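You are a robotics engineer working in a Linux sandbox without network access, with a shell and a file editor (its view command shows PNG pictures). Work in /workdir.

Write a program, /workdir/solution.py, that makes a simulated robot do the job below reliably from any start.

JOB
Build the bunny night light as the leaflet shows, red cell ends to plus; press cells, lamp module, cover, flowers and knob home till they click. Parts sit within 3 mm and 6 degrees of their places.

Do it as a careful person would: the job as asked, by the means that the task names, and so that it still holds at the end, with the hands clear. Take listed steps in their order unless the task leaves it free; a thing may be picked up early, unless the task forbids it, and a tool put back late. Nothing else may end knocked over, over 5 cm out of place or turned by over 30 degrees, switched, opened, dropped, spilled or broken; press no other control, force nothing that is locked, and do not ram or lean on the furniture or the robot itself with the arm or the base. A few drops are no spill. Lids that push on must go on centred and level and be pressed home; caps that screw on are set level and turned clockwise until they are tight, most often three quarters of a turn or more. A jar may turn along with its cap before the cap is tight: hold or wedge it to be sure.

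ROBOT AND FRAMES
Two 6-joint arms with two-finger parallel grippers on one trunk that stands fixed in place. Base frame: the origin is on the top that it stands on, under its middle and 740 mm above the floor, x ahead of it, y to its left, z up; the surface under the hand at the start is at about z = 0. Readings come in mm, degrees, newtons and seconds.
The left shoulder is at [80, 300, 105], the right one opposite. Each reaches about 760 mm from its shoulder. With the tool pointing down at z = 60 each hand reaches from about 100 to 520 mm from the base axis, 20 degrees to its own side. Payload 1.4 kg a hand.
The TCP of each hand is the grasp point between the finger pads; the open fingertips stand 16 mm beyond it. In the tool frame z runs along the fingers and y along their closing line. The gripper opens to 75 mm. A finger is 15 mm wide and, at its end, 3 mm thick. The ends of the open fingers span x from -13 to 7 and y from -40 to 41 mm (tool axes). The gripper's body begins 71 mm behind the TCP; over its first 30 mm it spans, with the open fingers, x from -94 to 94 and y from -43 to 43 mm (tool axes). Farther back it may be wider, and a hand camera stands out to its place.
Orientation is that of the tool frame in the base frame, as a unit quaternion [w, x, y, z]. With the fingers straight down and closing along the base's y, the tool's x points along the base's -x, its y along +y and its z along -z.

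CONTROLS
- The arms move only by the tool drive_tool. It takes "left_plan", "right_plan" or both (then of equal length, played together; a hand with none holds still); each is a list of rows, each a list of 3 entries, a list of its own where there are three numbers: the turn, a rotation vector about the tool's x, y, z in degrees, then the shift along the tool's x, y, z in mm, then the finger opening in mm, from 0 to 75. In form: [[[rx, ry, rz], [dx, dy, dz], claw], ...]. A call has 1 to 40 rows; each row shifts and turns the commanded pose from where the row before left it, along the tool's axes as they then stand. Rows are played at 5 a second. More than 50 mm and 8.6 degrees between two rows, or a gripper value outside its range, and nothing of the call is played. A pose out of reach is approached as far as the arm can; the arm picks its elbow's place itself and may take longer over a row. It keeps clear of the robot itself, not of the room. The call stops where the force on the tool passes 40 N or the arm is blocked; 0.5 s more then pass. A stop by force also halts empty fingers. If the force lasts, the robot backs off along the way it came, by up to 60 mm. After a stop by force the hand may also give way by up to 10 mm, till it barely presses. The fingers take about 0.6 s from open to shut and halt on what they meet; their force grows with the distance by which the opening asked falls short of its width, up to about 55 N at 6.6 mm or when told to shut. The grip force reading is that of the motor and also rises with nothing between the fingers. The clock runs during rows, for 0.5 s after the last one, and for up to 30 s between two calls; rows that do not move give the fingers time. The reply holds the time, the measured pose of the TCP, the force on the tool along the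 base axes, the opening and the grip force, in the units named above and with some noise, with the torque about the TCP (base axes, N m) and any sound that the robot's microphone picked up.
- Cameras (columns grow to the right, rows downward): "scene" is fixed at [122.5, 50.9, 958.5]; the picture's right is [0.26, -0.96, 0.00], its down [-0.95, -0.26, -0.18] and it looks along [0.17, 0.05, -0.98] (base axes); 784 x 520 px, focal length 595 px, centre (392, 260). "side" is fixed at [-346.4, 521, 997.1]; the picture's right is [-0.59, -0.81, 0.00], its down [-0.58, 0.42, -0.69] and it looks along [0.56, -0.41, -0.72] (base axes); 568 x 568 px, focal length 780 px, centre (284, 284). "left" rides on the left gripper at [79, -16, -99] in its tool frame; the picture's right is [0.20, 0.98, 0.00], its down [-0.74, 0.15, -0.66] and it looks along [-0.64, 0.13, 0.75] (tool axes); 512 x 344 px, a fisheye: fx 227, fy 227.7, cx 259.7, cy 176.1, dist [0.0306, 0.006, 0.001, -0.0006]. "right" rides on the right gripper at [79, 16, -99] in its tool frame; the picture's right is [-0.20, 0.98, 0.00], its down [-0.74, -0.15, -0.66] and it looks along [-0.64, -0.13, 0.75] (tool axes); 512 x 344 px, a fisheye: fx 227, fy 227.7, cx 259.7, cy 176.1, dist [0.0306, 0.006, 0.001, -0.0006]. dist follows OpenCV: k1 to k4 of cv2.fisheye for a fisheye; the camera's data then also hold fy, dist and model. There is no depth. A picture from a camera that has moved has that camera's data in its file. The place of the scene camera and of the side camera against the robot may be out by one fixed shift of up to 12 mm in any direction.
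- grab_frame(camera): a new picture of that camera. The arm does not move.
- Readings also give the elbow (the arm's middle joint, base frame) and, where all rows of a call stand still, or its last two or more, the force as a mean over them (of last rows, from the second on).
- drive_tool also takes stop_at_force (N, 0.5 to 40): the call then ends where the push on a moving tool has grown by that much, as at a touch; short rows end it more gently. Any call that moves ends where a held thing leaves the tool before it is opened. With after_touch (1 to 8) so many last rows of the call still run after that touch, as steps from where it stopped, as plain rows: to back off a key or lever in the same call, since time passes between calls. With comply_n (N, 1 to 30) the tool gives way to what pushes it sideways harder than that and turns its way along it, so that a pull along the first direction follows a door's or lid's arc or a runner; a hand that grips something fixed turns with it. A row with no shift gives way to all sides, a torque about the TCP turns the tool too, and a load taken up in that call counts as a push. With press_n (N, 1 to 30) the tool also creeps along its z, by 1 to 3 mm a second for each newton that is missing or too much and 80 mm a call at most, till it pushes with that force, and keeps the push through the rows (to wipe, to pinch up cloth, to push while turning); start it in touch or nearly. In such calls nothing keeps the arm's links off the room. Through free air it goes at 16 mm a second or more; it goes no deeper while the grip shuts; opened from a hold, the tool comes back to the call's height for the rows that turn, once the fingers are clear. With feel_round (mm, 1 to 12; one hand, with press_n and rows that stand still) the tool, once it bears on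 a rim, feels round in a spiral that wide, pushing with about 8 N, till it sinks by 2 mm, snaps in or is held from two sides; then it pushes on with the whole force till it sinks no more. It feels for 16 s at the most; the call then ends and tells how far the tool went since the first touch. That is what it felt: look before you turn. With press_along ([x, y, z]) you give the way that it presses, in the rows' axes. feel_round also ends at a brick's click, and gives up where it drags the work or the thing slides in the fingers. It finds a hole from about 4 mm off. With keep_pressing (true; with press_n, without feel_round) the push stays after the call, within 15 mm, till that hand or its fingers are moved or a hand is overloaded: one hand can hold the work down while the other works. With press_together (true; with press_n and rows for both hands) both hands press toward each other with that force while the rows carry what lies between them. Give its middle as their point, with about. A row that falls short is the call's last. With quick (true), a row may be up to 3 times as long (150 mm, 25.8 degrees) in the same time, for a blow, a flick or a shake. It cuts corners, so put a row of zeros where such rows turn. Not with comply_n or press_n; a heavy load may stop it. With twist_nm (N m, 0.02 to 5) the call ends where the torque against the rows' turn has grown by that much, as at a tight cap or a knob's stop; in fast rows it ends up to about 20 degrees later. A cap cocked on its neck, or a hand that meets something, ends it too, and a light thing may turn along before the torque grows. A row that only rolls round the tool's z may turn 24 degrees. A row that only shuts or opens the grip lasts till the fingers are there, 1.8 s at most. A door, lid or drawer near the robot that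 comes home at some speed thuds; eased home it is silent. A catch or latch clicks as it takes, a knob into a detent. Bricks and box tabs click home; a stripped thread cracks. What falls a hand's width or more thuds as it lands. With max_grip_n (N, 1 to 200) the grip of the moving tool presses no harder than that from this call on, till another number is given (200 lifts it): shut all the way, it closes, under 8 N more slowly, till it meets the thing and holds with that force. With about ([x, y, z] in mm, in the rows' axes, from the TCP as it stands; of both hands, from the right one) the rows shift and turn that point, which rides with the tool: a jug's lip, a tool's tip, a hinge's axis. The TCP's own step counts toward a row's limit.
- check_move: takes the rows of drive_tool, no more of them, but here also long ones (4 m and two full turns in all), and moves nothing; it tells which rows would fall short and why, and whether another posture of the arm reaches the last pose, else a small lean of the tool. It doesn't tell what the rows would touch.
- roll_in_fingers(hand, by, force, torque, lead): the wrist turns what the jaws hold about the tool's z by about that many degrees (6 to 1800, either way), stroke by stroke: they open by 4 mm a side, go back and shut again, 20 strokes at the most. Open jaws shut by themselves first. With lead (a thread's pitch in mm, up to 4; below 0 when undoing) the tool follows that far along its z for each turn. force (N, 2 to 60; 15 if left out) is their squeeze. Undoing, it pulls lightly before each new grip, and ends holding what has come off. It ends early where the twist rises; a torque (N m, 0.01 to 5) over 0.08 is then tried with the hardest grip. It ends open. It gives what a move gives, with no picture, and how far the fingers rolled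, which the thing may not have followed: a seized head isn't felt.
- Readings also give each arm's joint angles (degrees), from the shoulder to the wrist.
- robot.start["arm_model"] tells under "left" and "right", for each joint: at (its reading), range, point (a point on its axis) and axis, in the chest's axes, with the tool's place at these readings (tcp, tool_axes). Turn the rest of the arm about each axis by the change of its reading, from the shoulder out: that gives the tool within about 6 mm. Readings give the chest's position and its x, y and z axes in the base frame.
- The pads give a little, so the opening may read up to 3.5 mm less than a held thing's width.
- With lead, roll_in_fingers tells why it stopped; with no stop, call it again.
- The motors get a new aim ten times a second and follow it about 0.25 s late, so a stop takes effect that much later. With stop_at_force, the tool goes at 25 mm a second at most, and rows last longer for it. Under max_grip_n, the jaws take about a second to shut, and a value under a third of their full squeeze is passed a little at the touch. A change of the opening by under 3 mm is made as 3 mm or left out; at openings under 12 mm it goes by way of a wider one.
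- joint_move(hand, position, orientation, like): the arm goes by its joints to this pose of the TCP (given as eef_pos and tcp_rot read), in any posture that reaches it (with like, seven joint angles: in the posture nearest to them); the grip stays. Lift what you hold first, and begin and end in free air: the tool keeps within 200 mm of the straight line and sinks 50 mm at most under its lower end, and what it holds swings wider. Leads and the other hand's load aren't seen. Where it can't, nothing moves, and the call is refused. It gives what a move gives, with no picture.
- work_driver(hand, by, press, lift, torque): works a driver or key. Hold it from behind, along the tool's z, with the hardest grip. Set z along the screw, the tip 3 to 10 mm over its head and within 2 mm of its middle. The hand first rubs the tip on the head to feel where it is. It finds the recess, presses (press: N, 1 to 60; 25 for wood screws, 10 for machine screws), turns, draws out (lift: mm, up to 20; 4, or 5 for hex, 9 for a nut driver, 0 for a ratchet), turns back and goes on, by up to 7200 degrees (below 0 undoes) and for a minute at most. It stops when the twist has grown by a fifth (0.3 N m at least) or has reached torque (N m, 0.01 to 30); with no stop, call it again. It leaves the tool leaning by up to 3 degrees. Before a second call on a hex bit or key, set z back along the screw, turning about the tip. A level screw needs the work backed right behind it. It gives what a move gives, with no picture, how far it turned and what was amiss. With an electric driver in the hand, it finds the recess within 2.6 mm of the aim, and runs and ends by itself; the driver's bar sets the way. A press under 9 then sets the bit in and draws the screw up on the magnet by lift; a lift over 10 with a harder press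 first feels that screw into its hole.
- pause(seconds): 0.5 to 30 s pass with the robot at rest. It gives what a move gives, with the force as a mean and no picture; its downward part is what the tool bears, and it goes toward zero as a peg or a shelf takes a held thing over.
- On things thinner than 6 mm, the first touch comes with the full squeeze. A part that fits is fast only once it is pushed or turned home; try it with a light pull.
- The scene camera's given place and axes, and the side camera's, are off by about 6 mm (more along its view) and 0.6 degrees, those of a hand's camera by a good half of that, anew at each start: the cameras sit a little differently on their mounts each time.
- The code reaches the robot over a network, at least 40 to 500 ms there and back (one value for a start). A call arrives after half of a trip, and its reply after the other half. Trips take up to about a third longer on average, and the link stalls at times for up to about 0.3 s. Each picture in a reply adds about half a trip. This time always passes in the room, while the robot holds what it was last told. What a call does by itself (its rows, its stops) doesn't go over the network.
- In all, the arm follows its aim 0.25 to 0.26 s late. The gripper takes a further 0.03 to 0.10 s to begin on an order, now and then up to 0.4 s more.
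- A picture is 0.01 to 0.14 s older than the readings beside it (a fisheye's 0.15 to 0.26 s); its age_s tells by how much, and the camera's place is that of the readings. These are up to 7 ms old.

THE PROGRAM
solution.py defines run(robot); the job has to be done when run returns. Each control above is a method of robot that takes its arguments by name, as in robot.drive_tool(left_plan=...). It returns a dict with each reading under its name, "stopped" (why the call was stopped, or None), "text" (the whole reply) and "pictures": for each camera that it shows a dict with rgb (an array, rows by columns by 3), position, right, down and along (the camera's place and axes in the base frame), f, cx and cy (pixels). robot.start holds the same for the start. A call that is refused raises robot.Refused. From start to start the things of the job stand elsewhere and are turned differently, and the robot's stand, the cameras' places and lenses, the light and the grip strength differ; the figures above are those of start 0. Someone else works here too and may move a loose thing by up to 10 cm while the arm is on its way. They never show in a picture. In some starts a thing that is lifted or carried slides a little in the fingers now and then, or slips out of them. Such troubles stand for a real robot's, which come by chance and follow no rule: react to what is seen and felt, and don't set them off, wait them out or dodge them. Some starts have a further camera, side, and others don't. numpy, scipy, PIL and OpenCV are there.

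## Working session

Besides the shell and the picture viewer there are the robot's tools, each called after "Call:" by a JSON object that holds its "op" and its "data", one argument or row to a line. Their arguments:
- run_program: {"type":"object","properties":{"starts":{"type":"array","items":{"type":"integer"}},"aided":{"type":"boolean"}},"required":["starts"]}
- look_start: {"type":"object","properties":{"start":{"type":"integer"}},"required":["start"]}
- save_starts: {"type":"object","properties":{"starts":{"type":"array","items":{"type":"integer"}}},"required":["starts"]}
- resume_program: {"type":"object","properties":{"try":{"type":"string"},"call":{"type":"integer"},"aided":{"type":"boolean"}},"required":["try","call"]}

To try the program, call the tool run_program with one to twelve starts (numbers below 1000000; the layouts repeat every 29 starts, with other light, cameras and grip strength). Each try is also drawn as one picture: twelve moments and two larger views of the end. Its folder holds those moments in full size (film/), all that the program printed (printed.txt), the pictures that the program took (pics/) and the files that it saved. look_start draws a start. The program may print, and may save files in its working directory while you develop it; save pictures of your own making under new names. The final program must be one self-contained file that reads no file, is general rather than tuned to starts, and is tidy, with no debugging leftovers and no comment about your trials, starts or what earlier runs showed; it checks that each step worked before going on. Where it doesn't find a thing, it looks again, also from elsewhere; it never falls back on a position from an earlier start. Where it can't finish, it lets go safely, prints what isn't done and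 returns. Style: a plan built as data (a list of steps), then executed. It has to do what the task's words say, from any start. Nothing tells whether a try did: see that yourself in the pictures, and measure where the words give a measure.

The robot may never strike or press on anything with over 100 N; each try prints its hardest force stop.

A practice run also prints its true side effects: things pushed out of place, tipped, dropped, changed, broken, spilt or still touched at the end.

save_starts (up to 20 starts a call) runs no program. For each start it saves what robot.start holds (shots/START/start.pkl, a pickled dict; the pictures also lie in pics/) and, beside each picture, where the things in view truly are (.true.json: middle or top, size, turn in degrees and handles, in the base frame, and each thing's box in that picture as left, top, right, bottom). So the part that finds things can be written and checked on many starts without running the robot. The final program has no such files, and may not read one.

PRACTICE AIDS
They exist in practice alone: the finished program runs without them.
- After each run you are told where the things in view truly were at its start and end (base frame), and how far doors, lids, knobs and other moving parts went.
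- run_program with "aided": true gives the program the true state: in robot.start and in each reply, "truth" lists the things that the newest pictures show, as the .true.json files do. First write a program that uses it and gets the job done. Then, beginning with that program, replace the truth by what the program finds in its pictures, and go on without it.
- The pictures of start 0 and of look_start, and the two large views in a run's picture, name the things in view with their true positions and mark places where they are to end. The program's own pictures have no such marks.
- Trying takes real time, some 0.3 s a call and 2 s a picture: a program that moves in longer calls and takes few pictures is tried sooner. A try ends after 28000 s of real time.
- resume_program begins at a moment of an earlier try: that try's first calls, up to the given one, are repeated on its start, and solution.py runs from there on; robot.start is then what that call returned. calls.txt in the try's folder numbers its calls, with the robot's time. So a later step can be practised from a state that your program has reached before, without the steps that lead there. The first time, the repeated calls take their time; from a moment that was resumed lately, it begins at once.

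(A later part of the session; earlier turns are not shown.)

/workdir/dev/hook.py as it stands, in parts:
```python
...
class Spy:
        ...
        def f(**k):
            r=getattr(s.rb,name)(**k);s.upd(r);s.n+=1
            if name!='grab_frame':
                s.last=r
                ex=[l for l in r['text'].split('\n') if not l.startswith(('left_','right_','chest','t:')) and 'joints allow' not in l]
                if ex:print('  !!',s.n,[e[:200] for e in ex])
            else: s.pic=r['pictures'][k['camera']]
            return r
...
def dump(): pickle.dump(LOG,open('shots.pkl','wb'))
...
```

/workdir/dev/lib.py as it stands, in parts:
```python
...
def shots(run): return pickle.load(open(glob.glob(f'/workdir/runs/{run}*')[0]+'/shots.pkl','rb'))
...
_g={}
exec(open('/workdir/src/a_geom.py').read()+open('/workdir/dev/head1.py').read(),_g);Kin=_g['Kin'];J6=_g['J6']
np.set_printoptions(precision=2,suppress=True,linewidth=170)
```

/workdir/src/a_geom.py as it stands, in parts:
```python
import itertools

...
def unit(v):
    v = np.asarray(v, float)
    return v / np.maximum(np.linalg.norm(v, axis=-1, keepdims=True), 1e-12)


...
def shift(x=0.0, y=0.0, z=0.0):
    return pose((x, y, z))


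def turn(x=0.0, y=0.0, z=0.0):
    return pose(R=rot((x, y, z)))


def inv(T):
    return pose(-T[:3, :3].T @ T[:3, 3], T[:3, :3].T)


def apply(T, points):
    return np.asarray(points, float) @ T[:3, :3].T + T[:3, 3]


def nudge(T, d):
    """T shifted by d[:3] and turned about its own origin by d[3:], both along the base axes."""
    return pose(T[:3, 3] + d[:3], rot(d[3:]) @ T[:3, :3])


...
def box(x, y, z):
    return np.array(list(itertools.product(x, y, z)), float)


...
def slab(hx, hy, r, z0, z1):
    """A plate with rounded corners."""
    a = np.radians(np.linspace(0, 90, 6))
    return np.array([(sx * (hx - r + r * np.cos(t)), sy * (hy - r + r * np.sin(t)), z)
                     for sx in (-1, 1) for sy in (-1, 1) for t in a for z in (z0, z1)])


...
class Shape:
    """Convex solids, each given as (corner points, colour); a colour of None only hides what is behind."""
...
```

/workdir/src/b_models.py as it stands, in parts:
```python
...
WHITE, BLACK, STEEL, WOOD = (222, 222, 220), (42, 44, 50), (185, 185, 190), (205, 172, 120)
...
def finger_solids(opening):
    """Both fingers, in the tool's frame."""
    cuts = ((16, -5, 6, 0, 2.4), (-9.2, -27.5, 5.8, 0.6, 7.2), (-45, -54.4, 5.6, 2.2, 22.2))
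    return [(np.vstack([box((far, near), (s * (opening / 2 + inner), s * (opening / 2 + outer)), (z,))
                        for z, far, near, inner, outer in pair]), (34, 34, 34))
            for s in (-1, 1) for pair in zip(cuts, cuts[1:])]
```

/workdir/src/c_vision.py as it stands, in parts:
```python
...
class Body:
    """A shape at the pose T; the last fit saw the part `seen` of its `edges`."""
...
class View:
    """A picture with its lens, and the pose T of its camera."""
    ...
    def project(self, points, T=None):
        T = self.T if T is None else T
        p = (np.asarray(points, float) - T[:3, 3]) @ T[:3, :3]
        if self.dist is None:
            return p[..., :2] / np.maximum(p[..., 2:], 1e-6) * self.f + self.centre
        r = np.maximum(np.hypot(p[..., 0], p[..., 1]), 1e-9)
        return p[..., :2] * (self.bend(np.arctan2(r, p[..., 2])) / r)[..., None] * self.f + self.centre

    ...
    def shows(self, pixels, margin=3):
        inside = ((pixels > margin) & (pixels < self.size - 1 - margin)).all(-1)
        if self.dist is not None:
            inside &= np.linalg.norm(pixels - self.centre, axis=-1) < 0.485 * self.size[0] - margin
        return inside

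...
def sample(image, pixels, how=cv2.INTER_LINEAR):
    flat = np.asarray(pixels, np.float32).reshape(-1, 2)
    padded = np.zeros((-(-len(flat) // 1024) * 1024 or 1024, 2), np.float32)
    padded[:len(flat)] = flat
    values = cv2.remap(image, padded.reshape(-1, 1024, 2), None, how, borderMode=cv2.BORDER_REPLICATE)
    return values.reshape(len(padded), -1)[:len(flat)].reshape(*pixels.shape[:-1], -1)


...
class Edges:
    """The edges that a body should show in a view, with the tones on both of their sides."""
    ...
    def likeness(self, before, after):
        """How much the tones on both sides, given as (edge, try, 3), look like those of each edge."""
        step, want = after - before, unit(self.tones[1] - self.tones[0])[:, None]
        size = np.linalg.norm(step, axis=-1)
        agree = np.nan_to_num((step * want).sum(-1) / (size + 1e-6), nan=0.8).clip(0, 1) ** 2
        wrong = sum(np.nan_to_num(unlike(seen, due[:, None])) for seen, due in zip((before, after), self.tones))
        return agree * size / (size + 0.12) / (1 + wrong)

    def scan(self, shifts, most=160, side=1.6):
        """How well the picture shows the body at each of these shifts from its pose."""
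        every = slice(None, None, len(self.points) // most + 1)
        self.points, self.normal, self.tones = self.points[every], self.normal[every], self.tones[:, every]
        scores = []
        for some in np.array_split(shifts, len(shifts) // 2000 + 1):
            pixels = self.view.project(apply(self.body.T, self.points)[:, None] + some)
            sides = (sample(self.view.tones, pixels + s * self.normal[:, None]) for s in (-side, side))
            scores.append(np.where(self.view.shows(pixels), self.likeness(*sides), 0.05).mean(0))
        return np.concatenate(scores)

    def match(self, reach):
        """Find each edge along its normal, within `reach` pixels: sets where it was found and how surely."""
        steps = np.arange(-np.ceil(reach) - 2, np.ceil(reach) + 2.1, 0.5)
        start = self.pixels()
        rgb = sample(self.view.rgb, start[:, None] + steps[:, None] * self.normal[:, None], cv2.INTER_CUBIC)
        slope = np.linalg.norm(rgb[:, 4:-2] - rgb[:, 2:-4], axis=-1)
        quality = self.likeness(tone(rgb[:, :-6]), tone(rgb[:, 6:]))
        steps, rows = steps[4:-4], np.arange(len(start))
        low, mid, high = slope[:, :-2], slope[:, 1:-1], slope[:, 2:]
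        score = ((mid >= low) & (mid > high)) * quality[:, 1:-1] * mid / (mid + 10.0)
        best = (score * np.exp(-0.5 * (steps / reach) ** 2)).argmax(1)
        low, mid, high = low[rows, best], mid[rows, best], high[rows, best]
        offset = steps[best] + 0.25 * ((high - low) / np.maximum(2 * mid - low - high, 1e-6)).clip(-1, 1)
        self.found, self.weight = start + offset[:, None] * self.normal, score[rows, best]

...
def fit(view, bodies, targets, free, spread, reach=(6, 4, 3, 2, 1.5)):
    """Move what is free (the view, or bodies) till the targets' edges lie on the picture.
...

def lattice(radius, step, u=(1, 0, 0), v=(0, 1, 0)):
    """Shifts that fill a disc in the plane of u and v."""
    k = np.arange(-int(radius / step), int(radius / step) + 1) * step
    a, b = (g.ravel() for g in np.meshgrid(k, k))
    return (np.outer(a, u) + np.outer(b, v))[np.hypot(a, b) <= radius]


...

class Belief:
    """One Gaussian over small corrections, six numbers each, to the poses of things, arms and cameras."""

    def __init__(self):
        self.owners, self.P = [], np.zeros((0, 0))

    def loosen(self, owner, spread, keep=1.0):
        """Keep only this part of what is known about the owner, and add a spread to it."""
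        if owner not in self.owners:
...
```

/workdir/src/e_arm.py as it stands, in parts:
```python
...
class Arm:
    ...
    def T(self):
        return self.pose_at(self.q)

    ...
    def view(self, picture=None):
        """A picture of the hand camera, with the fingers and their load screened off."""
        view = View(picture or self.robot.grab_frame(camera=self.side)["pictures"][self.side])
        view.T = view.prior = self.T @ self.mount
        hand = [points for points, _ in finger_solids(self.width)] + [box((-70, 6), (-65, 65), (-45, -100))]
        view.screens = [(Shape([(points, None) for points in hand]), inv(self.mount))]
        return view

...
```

```bash
cd /workdir && python - <<'E'
s=open('src/c_vision.py').read()
a=s.index('    def scan(self');b=s.index('    def match(self')
s=s[:a]+'''    def scan(self, nudges, pivot, most=160, side=1.6):
        """How well the picture shows the body after each of these small nudges about the pivot."""
        some = copy.copy(self)
        every = slice(None, None, len(self.points) // most + 1)
        some.tones, normal = self.tones[:, every], self.normal[every, None]
        world = apply(self.body.T, self.points[every])
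        slopes = np.concatenate([np.broadcast_to(np.eye(3), (len(world), 3, 3)),
                                 np.radians(np.cross(np.eye(3), (world - pivot)[:, None]))], 1)
        scores = []
        for batch in np.array_split(nudges, len(nudges) // 1000 + 1):
            pixels = self.view.project(world[:, None] + batch @ slopes)
            sides = (sample(self.view.tones, pixels + s * normal) for s in (-side, side))
            scores.append(np.where(self.view.shows(pixels), some.likeness(*sides), 0.05).mean(0))
        return np.concatenate(scores)

'''+s[b:]
a=s.index('def lattice(');b=s.index('class Belief')
s=s[:a]+'''def likeliest(sets, spread, pivot, draws=2000):
    """The nudge about the pivot, drawn from this covariance, with which the edges lie best on the picture."""
    random, root = np.random.default_rng(0), np.linalg.cholesky(spread + 1e-6 * np.eye(6))
    share = unit([len(e.points) ** 0.25 for e in sets]) ** 2
    best = np.zeros((1, 6))
    for width, side, count, keep in ((1.0, 3.0, draws, 12), (0.3, 2.2, 900, 6), (0.1, 1.6, 500, 1)):
        tries = np.vstack([best, best[np.arange(count) % len(best)] + width * random.normal(size=(count, 6))])
        scores = sum(w * e.scan(tries @ root.T, pivot, int(12 + 110 * w), side) for w, e in zip(share, sets))
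        best = tries[np.argsort(-scores * np.exp(-0.015 * (tries ** 2).sum(1)))[:keep]]
    return root @ best[0]


'''+s[b:]
open('src/c_vision.py','w').write(s)
s=open('src/a_geom.py').read()
s=s.replace('import itertools','import copy\nimport itertools');open('src/a_geom.py','w').write(s)
E
cd dev && cat > gt.py <<'E'
from lib import *
NM={'night light base':base_solids,'battery cell':cell_solids,'lamp module':lamp_solids,'green lamp cover':cover_solids,'pink flower peg':flower_solids,'wooden dimmer knob':knob_solids,'yellow diffuser':diffuser_solids,
 'night light cover board':lambda:[(slab(95,120,8,0,9),WOOD)],'night light fittings board':lambda:[(slab(100,110,8,0,9),WOOD)],'hollow bunny shade':bunny_solids}
MID={'night light base':29,'battery cell':7,'lamp module':16,'green lamp cover':23,'pink flower peg':7,'wooden dimmer knob':9,'yellow diffuser':18,'hollow bunny shade':38}
SH={n:Shape(f(),n in('yellow diffuser','hollow bunny shade')) for n,f in NM.items()}
def bodies_of(truth):
    o=[]
    for t in truth:
        n=t['name']
        if n in SH and t['tilt']<3:
            b=Body(SH[n],shift(*t['centre'][:2],t['centre'][2]-MID[n] if n in MID else 0)@turn(z=t['yaw']));b.name=n;o.append(b)
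    return o
def view_of(e):
    a=e['arm'];v=View(e['pic']);v.T=v.prior=e['T']
    hand=[p for p,_ in finger_solids(a['width'])]+[box((-70,6),(-65,65),(-45,-100))]
    v.screens=[(Shape([(p,None) for p in hand]),inv(a['mount']))];return v
def solve(e):
    v=view_of(e);B=bodies_of(e['truth']);tg=[b for b in B if b.T[2,3]<12 or (not e['arm']['load'] and b.T[2,3]<50)]
    tg=[b for b in tg if 'knob' not in b.name and 'diff' not in b.name and 'bunny' not in b.name]
    sets=[x for x in(Edges(v,b,B,6) for b in tg) if len(x.points)>=6]
    if not sets:return None
    tg=[x.body for x in sets]
    d=likeliest(sets,np.diag([5,5,3,1,1,1.])**2,v.T[:3,3],3000);v.T=v.prior=nudge(v.T,-d)
    sp=np.diag([5,5,5,2,2,2.]+[.4,.4,.1,.02,.02,.4]*len(tg))**2
    info=fit(v,B,tg,[v]+tg,sp,(4,3,2,1.5))
    cov=np.linalg.inv(np.linalg.inv(sp)+info)[:6,:6];n=sum(b.edges for b in tg)
    return dict(T=v.T,cov=cov,seen=sum(b.seen*b.edges for b in tg)/max(n,1),n=n,given=v.given,arm=e['arm'],tag=e['tag'],est=e['T'])
if __name__=='__main__':
    for run in sys.argv[1:]:
        t0=time.time();L=shots(run)['views'];out=[solve(e) for e in L];pickle.dump(out,open(f'gt_{run}.pkl','wb'))
        print(run,len(L),time.time()-t0,np.round([o['seen'] if o else 0 for o in out],1))
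E
(python gt.py 010 011_start0 &  python gt.py 011_start1 011_start2 011_start7; wait)
```

```text
010 117 19.549862146377563 [0.9 0.9 0.8 0.7 0.7 0.8 0.8 0.8 0.8 0.8 0.8 0.9 0.8 0.8 0.8 0.7 0.8 0.9 0.8 0.8 0.8 0.7 0.7 0.7 0.9 0.9 0.9 0.8 0.9 0.9 0.9 0.8 0.8 0.8 0.9 0.9 0.8 0.8 0.9 0.9 0.8 0.8
 1.  0.7 0.8 0.8 0.3 0.9 0.9 0.7 0.6 0.7 0.6 0.6 0.7 1.  1.  1.  0.9 1.  1.  1.  0.9 0.9 0.8 0.8 0.8 0.7 0.8 0.8 0.7 0.8 0.8 0.8 0.8 0.8 0.8 0.8 1.  0.9 0.9 0.9 1.  1.
 0.9 0.9 1.  0.9 1.  1.  0.9 0.8 1.  1.  1.  1.  1.  0.9 0.9 0.9 0.9 0.9 0.9 0.9 0.9 0.8 1.  1.  1.  1.  1.  0.9 0.9 0.9 1.  0.8 0.8]
011_start0 25 4.2407002449035645 [0.9 0.9 0.9 0.9 0.8 0.8 1.  0.8 0.8 0.9 0.7 0.7 0.7 0.9 0.9 0.8 0.8 0.9 1.  0.9 0.8 0.8 0.9 1.  1. ]
011_start1 35 7.6653525829315186 [0.9 0.7 0.9 0.9 0.8 0.8 0.8 0.8 0.8 0.7 0.7 0.7 0.7 0.9 0.9 0.8 0.8 1.  0.9 0.9 0.8 0.8 0.8 0.8 0.8 0.7 0.8 0.8 0.8 0.8 0.8 0.8 0.8 0.9 0.8]
011_start2 55 12.405030488967896 [0.8 0.8 0.9 0.9 0.8 0.8 0.9 0.8 0.8 0.8 0.8 0.9 0.8 0.8 0.8 0.8 0.8 0.8 0.8 0.8 0.9 0.9 0.8 0.8 0.9 0.9 0.9 1.  0.2 0.2 0.2 0.2 0.2 0.3 0.3 0.3 0.9 0.9 0.8 0.8 0.9 0.4
 0.4 0.4 0.4 0.4 0.4 0.4 0.4 0.4 0.4 0.4 0.4 0.4 0.4]
011_start7 44 8.614500284194946 [0.9 0.9 0.9 0.9 0.8 0.9 0.9 0.9 0.8 0.8 0.9 0.8 0.8 0.8 0.8 0.7 0.8 0.4 0.5 0.3 0.4 0.4 0.4 0.4 0.4 0.4 0.4 0.4 0.6 0.6 0.5 0.6 0.6 0.4 0.4 0.4 0.4 0.4 0.4 0.4 0.4 0.4
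 0.4 0.4]
```

```bash
cd /workdir && ls -la . src dev runs && wc -l src/*.py && cat mk.sh && cat src/a_geom.py src/b_models.py
```

```text
.:
total 92
drwxr-xr-x  9 agent agent  4096 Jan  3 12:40 .
drwxr-xr-x 22 root  root   4096 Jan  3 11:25 ..
drwxr-xr-x  2 agent agent  4096 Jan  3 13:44 __pycache__
drwxr-xr-x  2 agent agent  4096 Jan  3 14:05 dev
-rwxr-xr-x  1 agent agent    89 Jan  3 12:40 mk.sh
drwxr-xr-x  2 agent agent  4096 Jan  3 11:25 pics
drwxr-xr-x 16 agent agent  4096 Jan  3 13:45 runs
drwxr-xr-x 31 agent agent  4096 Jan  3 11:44 shots
-rw-r--r--  1 agent agent 52753 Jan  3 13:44 solution.py
drwxr-xr-x  2 agent agent  4096 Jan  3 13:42 src
drwxr-xr-x  3 agent agent  4096 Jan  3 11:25 start0

dev:
total 20356
drwxr-xr-x 2 agent agent    4096 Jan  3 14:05 .
drwxr-xr-x 9 agent agent    4096 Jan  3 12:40 ..
-rw-r--r-- 1 agent agent    1076 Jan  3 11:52 base0.py
-rw-r--r-- 1 agent agent    1708 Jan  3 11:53 base1.pkl
-rw-r--r-- 1 agent agent    1153 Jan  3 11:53 base1.py
-rw-r--r-- 1 agent agent     309 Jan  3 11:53 base2.py
-rw-r--r-- 1 agent agent   16882 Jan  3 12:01 base3.pkl
-rw-r--r-- 1 agent agent    2310 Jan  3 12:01 base3.py
-rw-r--r-- 1 agent agent    1154 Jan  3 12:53 base4.py
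-rw-r--r-- 1 agent agent    1379 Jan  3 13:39 bun0.py
-rw-r--r-- 1 agent agent    1152 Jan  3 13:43 bun1.pkl
-rw-r--r-- 1 agent agent    1360 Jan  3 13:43 bun1.py
-rw-r--r-- 1 agent agent    1208 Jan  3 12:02 cal.py
-rw-r--r-- 1 agent agent    3956 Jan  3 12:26 e1.py
-rw-r--r-- 1 agent agent    5406 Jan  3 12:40 e2.py
-rw-r--r-- 1 agent agent    6266 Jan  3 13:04 e3.py
-rw-r--r-- 1 agent agent   10458 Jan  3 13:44 e4.py
-rw-r--r-- 1 agent agent     184 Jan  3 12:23 fing.pkl
-rw-r--r-- 1 agent agent    1808 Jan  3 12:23 fing.py
-rw-r--r-- 1 agent agent    1186 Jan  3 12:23 fing2.py
-rw-r--r-- 1 agent agent    2352 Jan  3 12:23 fing3.py
-rw-r--r-- 1 agent agent    3293 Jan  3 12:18 fit1.pkl
-rw-r--r-- 1 agent agent    2662 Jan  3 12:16 fit1.py
-rw-r--r-- 1 agent agent    2150 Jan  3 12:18 fit2.pkl
-rw-r--r-- 1 agent agent    1844 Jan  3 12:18 fit2.py
-rw-r--r-- 1 agent agent     466 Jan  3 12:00 fr.py
-rw-r--r-- 1 agent agent     497 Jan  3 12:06 fr2.py
-rw-r--r-- 1 agent agent    2157 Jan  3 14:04 gt.py
-rw-r--r-- 1 agent agent  152610 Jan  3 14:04 gt_010.pkl
-rw-r--r-- 1 agent agent   33051 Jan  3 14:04 gt_011_start0.pkl
-rw-r--r-- 1 agent agent   46092 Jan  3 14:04 gt_011_start1.pkl
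-rw-r--r-- 1 agent agent   71653 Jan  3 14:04 gt_011_start2.pkl
-rw-r--r-- 1 agent agent   57683 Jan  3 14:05 gt_011_start7.pkl
-rw-r--r-- 1 agent agent    2067 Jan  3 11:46 head0.py
-rw-r--r-- 1 agent agent    3189 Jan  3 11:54 head1.py
-rw-r--r-- 1 agent agent    1428 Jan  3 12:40 hook.py
-rw-r--r-- 1 agent agent    2016 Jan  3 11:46 kin.py
-rw-r--r-- 1 agent agent    2169 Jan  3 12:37 lay.py
-rw-r--r-- 1 agent agent     663 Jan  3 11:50 leaf.py
-rw-r--r-- 1 agent agent    7192 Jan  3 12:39 lib.py
-rw-r--r-- 1 agent agent 3637264 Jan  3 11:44 m0.png
-rw-r--r-- 1 agent agent 3691589 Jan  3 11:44 m1.png
-rw-r--r-- 1 agent agent 3537516 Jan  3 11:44 m2.png
-rw-r--r-- 1 agent agent 3692776 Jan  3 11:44 m3.png
-rw-r--r-- 1 agent agent 3068371 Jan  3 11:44 m4.png
-rw-r--r-- 1 agent agent     929 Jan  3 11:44 mont.py
-rw-r--r-- 1 agent agent    1329 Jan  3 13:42 ov1.py
-rw-r--r-- 1 agent agent     524 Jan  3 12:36 t.py
-rw-r--r-- 1 agent agent     443 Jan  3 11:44 tr.py
-rw-r--r-- 1 agent agent    1655 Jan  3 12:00 u.py
-rw-r--r-- 1 agent agent  649732 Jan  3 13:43 v.png
-rw-r--r-- 1 agent agent 1972813 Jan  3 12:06 v2.png

runs:
total 64
drwxr-xr-x 16 agent agent 4096 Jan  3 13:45 .
drwxr-xr-x  9 agent agent 4096 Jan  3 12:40 ..
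drwxr-xr-x  4 agent agent 4096 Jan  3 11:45 003_start0
drwxr-xr-x  4 agent agent 4096 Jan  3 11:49 004_start0
drwxr-xr-x  4 agent agent 4096 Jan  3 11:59 005_start0
drwxr-xr-x  4 agent agent 4096 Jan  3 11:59 005_start12
drwxr-xr-x  4 agent agent 4096 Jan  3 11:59 005_start9
drwxr-xr-x  4 agent agent 4096 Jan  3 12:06 006_start0
drwxr-xr-x  4 agent agent 4096 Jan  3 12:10 007_start0
drwxr-xr-x  4 agent agent 4096 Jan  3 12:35 008_start0
drwxr-xr-x  4 agent agent 4096 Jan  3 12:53 009_start0
drwxr-xr-x  4 agent agent 4096 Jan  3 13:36 010_start0
drwxr-xr-x  4 agent agent 4096 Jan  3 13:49 011_start0
drwxr-xr-x  4 agent agent 4096 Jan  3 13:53 011_start1
drwxr-xr-x  4 agent agent 4096 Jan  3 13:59 011_start2
drwxr-xr-x  4 agent agent 4096 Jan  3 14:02 011_start7

src:
total 60
drwxr-xr-x 2 agent agent  4096 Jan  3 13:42 .
drwxr-xr-x 9 agent agent  4096 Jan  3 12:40 ..
-rw-r--r-- 1 agent agent  6716 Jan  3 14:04 a_geom.py
-rw-r--r-- 1 agent agent  4333 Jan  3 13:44 b_models.py
-rw-r--r-- 1 agent agent 13717 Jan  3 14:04 c_vision.py
-rw-r--r-- 1 agent agent  4294 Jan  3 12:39 d_chain.py
-rw-r--r-- 1 agent agent  8086 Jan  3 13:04 e_arm.py
-rw-r--r-- 1 agent agent  3791 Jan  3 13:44 f_bench.py
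  177 src/a_geom.py
   88 src/b_models.py
  263 src/c_vision.py
   81 src/d_chain.py
  167 src/e_arm.py
   82 src/f_bench.py
  858 total
#!/bin/sh
cd /workdir; cat src/*.py "$@" > solution.py; python -m py_compile solution.py
import copy
import itertools

import cv2
import numpy as np
from scipy.spatial import ConvexHull

# ----------------------------------------------------------------------------
# Geometry. Poses are 4x4 matrices; lengths are in mm, angles in degrees.
# ----------------------------------------------------------------------------

UP = np.array([0.0, 0.0, 1.0])


def norm(v):
    return float(np.linalg.norm(v))


def unit(v):
    v = np.asarray(v, float)
    return v / np.maximum(np.linalg.norm(v, axis=-1, keepdims=True), 1e-12)


def wrap(angle, period=360.0):
    return (angle + period / 2) % period - period / 2


def rot(vector):
    """The rotation matrix of a rotation vector."""
    return cv2.Rodrigues(np.radians(np.asarray(vector, float)))[0]


def rotvec(R):
    """The rotation vector of a rotation matrix."""
    v = np.array([R[2, 1] - R[1, 2], R[0, 2] - R[2, 0], R[1, 0] - R[0, 1]]) / 2
    s, c = norm(v), (np.trace(R[:3, :3]) - 1) / 2
    if s < 1e-4 and c < 0:
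        return np.degrees(cv2.Rodrigues(np.ascontiguousarray(R[:3, :3]))[0].ravel())
    return np.degrees(v * (np.arctan2(s, c) / s if s > 1e-9 else 1.0))


def pose(p=(0, 0, 0), R=None):
    T = np.eye(4)
    T[:3, 3] = p
    if R is not None:
        T[:3, :3] = R
    return T


def shift(x=0.0, y=0.0, z=0.0):
    return pose((x, y, z))


def turn(x=0.0, y=0.0, z=0.0):
    return pose(R=rot((x, y, z)))


def inv(T):
    return pose(-T[:3, :3].T @ T[:3, 3], T[:3, :3].T)


def apply(T, points):
    return np.asarray(points, float) @ T[:3, :3].T + T[:3, 3]


def nudge(T, d):
    """T shifted by d[:3] and turned about its own origin by d[3:], both along the base axes."""
    return pose(T[:3, 3] + d[:3], rot(d[3:]) @ T[:3, :3])


def gap(A, B):
    """The nudge that takes A to B."""
    return np.r_[B[:3, 3] - A[:3, 3], rotvec(B[:3, :3] @ A[:3, :3].T)]


def yaw_of(T):
    return float(np.degrees(np.arctan2(T[1, 0] - T[0, 1], T[0, 0] + T[1, 1])))


def tilt_of(T):
    return float(np.degrees(np.arccos(np.clip(T[2, 2], -1, 1))))


def from_quaternion(q):
    w, v = q[0], np.array(q[1:], float)
    return rot(unit(v) * 2 * np.degrees(np.arctan2(norm(v), w)))


# ----------------------------------------------------------------------------
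# Shapes: every thing is a set of coloured convex solids.
# ----------------------------------------------------------------------------

def box(x, y, z):
    return np.array(list(itertools.product(x, y, z)), float)


def lathe(profile, x=0.0, y=0.0, n=24):
    """A solid of revolution about z, from (radius, height) pairs."""
    a = np.arange(n) * 2 * np.pi / n
    grow = 1 + (np.pi / n) ** 2 / 3
    return np.vstack([np.c_[x + grow * r * np.cos(a), y + grow * r * np.sin(a), np.full(n, z)]
                      for r, z in profile])


def rod(r, z0, z1, x=0.0, y=0.0, n=24):
    return lathe([(r, z0), (r, z1)], x, y, n)


def slab(hx, hy, r, z0, z1):
    """A plate with rounded corners."""
    a = np.radians(np.linspace(0, 90, 6))
    return np.array([(sx * (hx - r + r * np.cos(t)), sy * (hy - r + r * np.sin(t)), z)
                     for sx in (-1, 1) for sy in (-1, 1) for t in a for z in (z0, z1)])


def egg(centre, radii, lean=(0, 0, 0), n=160):
    k = np.arange(n) + 0.5
    z, a = 1 - 2 * k / n, k * np.pi * (3 - 5 ** 0.5)
    ball = np.c_[np.sqrt(1 - z * z) * np.cos(a), np.sqrt(1 - z * z) * np.sin(a), z] * (1 + 2.0 / n)
    return ball * radii @ rot(lean).T + centre


def stroke(a, b, width, z0, z1):
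    """A flat bar from a to b."""
    a, b = np.array(a, float), np.array(b, float)
    side = unit([a[1] - b[1], b[0] - a[0]]) * width / 2
    return np.array([(*(p + s * side), z) for p in (a, b) for s in (-1, 1) for z in (z0, z1)])


class Shape:
    """Convex solids, each given as (corner points, colour); a colour of None only hides what is behind."""

    def __init__(self, solids, plain=False):
        self.plain = plain  # its shading shows no edges
        self.solids, ends, faces, owner = [], [], [], []
        for k, (points, colour) in enumerate(solids):
            hull = ConvexHull(points)
            planes = hull.equations[np.unique(hull.equations.round(4), axis=0, return_index=True)[1]]
            centre = (points.min(0) + points.max(0)) / 2
            self.solids.append((planes, centre, np.linalg.norm(points - centre, axis=1).max(), colour))
            i, j = np.nonzero(hull.neighbors > np.arange(len(hull.simplices))[:, None])
            pair = np.stack([hull.equations[i], hull.equations[hull.neighbors[i, j]]], 1)
            real = (pair[:, 0, :3] * pair[:, 1, :3]).sum(1) < 1 - 1e-7
            ends.append(points[np.c_[hull.simplices[i, (j + 1) % 3], hull.simplices[i, (j + 2) % 3]]][real])
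            faces.append(pair[real])
            owner.append(np.full(real.sum(), k))
        self.ends, self.faces, self.owner = np.vstack(ends), np.vstack(faces), np.concatenate(owner)
        self.sharp = (self.faces[:, 0, :3] * self.faces[:, 1, :3]).sum(1) < 0.6
        self.points = np.vstack([points for points, _ in solids])

    def outline(self, eye, step):
        """Points, tangents and solids of the edges that face the eye, `step` radians apart."""
        front = self.faces[..., :3] @ eye + self.faces[..., 3] > 0
        keep = (front[:, 0] != front[:, 1]) | (front[:, 0] & self.sharp)
        a, b = self.ends[keep, 0], self.ends[keep, 1]
        length = np.linalg.norm(unit(b - eye) - unit(a - eye), axis=1) + 1e-12
        total = np.cumsum(length)
        s = np.arange(step / 2, total[-1], step)
        i = np.searchsorted(total, s)
        return b[i] + (a - b)[i] * ((total[i] - s) / length[i])[:, None], unit(b - a)[i], self.owner[keep][i]

    def cast(self, eye, rays):
        """For each ray: the distance to the first solid that it meets, that solid, and its normal there."""
        depth, which, normal = np.full(len(rays), np.inf), np.full(len(rays), -1), np.zeros((len(rays), 3))
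        for k, (planes, centre, radius, _) in enumerate(self.solids):
            along = rays @ (centre - eye)
            near = np.nonzero((norm(centre - eye) ** 2 - along ** 2 < radius ** 2) & (along > -radius))[0]
            if not len(near):
                continue
            slope = rays[near] @ planes[:, :3].T
            t = -(planes[:, :3] @ eye + planes[:, 3]) / np.where(slope == 0, 1e-12, slope)
            entries = np.where(slope < 0, t, -np.inf)
            face = entries.argmax(1)
            t_in = entries[np.arange(len(near)), face]
            hit = (t_in > 0) & (t_in < np.where(slope < 0, np.inf, t).min(1)) & (t_in < depth[near])
            depth[near[hit]], which[near[hit]], normal[near[hit]] = t_in[hit], k, planes[face[hit], :3]
        return depth, which, normal


# ----------------------------------------------------------------------------
# The kit. A thing's origin is the middle of the face that it stands on.
# ----------------------------------------------------------------------------

WHITE, BLACK, STEEL, WOOD = (222, 222, 220), (42, 44, 50), (185, 185, 190), (205, 172, 120)
RED, BLUE, PINK, GOLD = (200, 42, 42), (50, 105, 175), (220, 115, 160), (215, 178, 60)
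GREEN, DARK_GREEN, SHADOW = (85, 150, 75), (28, 100, 48), (28, 42, 24)

PLATE = 14.0  # the height of the base's plate
DECK = 32.0  # the height of the cover's top
BOARD = 9.0  # the height of the boards that the parts come on
HOLDERS = (31.0, -31.0)
SHAFT = (48.0, -34.2)
FLOWER_HOLES = ((-52.0, -36.1), (-19.0, -43.2), (14.0, -43.2))


def base_solids():
    solids = []
    for y in HOLDERS:
        wide = (y - 10.4, y + 10.4)
        solids += [(box((-29.8, 29.8), wide, (0, 4)), BLACK), (box((-48.9, -39.9), (y - 1.1, y + 1.1), (0, 0.2)), BLACK)]
        for s in (-1, 1):
            solids.append((box((s * 26.05, s * 29.8), wide, (0, 16)), BLACK))
            solids += [(box((s * 16.2, s * 21.9), (y + t * 7.6, y + t * 10.25), (0, 11)), BLACK) for t in (-1, 1)]
    for x, y in ((44.5, 31.1), (36.9, -46.75)):
        solids += [(box((x - a, x + a), (y - b, y + b), (0, 0.2)), RED) for a, b in ((4.5, 1.1), (1.1, 4.5))]
    solids += [(stroke((-34.15, 0), end, 1.3, 0.5, 0.8), (60, 60, 60)) for end in ((-30.3, 25), (-30.3, -25), (-12, 0))]
    solids += [(stroke((37.2, 20), (36.2, -18), 1.3, 0.5, 0.8), RED),
               (box((-12.8, 12.8), (-9.3, 9.3), (0, 9.7)), BLACK),
               (box((-6.7, 6.7), (-6.7, 6.7), (0, 11.6)) + (*SHAFT, 0), BLUE),
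               (rod(2.8, 11.6, 44, *SHAFT, n=12), STEEL),
               (slab(75, 60, 16, -PLATE, 0), WHITE)]
    return [(points + (0, 0, PLATE), colour) for points, colour in solids]


def cover_solids():
    holes = [(rod(3.4, DECK, DECK + 0.05, x, y, 16), SHADOW) for x, y in FLOWER_HOLES]
    return holes + [(rod(5.6, DECK, DECK + 0.05, *SHAFT, n=16), SHADOW), (slab(74, 59, 14.4, 0, DECK), GREEN),
                    (rod(19.7, DECK, 45.5), GREEN), (rod(13.65, 45.5, 45.55), (35, 75, 28))]


def cell_solids():
    parts = ((6.8, -24.8, 8.9, 24, BLACK), (6.8, 8.9, 23.7, 24, RED), (2.6, 23.7, 25, 12, STEEL))
    return [(rod(r, a, b, n=n)[:, [2, 0, 1]] + (0, 0, 7), colour) for r, a, b, n, colour in parts]


def lamp_solids():
    return [(box((-13, 13), (-9.5, 9.5), (0, 2.3)), DARK_GREEN), (rod(8.1, 2.3, 30), WHITE),
            (egg((0, 0, 32.5), (5.1, 5.1, 5.4), n=100), GOLD)]


def flower_solids():
    petals = [(rod(4.05, 12.8, 19.7, 7.05 * np.cos(a), 7.05 * np.sin(a), 12), PINK) for a in np.arange(6) * np.pi / 3]
    return petals + [(rod(7, 12.8, 19.7, n=12), PINK), (lathe([(3.7, 19.7), (2.9, 21.5), (1.1, 22.8)], n=12), GOLD),
                     (rod(5.6, 0, 1.5, n=16), (25, 80, 35)), (rod(2.5, 1.5, 12.8, n=12), (25, 80, 35))]


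def knob_solids():
    return [(rod(11, 0, 16.4), (192, 162, 114))]


def diffuser_solids():
    return [(lathe([(13, 0), (13, 31.5), (11.6, 34.5)]), (222, 212, 140))]


def bunny_solids():
    fur = (((8.5, 1.4, 16.2), (25.7, 22.9, 19.5), -21),
           ((-15.8, -1.1, 41.2), (19.2, 17.5, 14.2), -19),
           ((31.3, 4.1, 20.4), (6.6, 7.5, 5.4), 0),
           ((-0.5, -2.7, 64.7), (8.1, 8.1, 12.4), 6),
           ((5.6, 6.1, 63.4), (7.4, 4.3, 8.4), 8),
           ((12.8, -1.0, 58.6), (5.8, 8.7, 5.8), 3),
           ((-12.3, 15.7, 7.5), (11.0, 5.0, 3.4), 0),
           ((-12.1, -19.3, 6.2), (10.3, 4.5, 5.5), 0),
           ((-8.2, -0.7, 22.5), (12.0, 10.6, 15.7), 0))
    spots = (((-26.0, 12.0, 44.3), BLACK), ((-26.0, -14.2, 44.3), BLACK), ((-34.0, -1.8, 39.2), PINK))
    return ([(egg(centre, radii, (0, lean, 0), int(8 * max(radii))), WHITE) for centre, radii, lean in fur]
            + [(egg(centre, (2.2, 2.2, 2.2), n=30), colour) for centre, colour in spots])


def finger_solids(opening):
    """Both fingers, in the tool's frame."""
    cuts = ((16, -5, 6, 0, 2.4), (-9.2, -27.5, 5.8, 0.6, 7.2), (-45, -54.4, 5.6, 2.2, 22.2))
    return [(np.vstack([box((far, near), (s * (opening / 2 + inner), s * (opening / 2 + outer)), (z,))
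                        for z, far, near, inner, outer in pair]), (34, 34, 34))
            for s in (-1, 1) for pair in zip(cuts, cuts[1:])]
```

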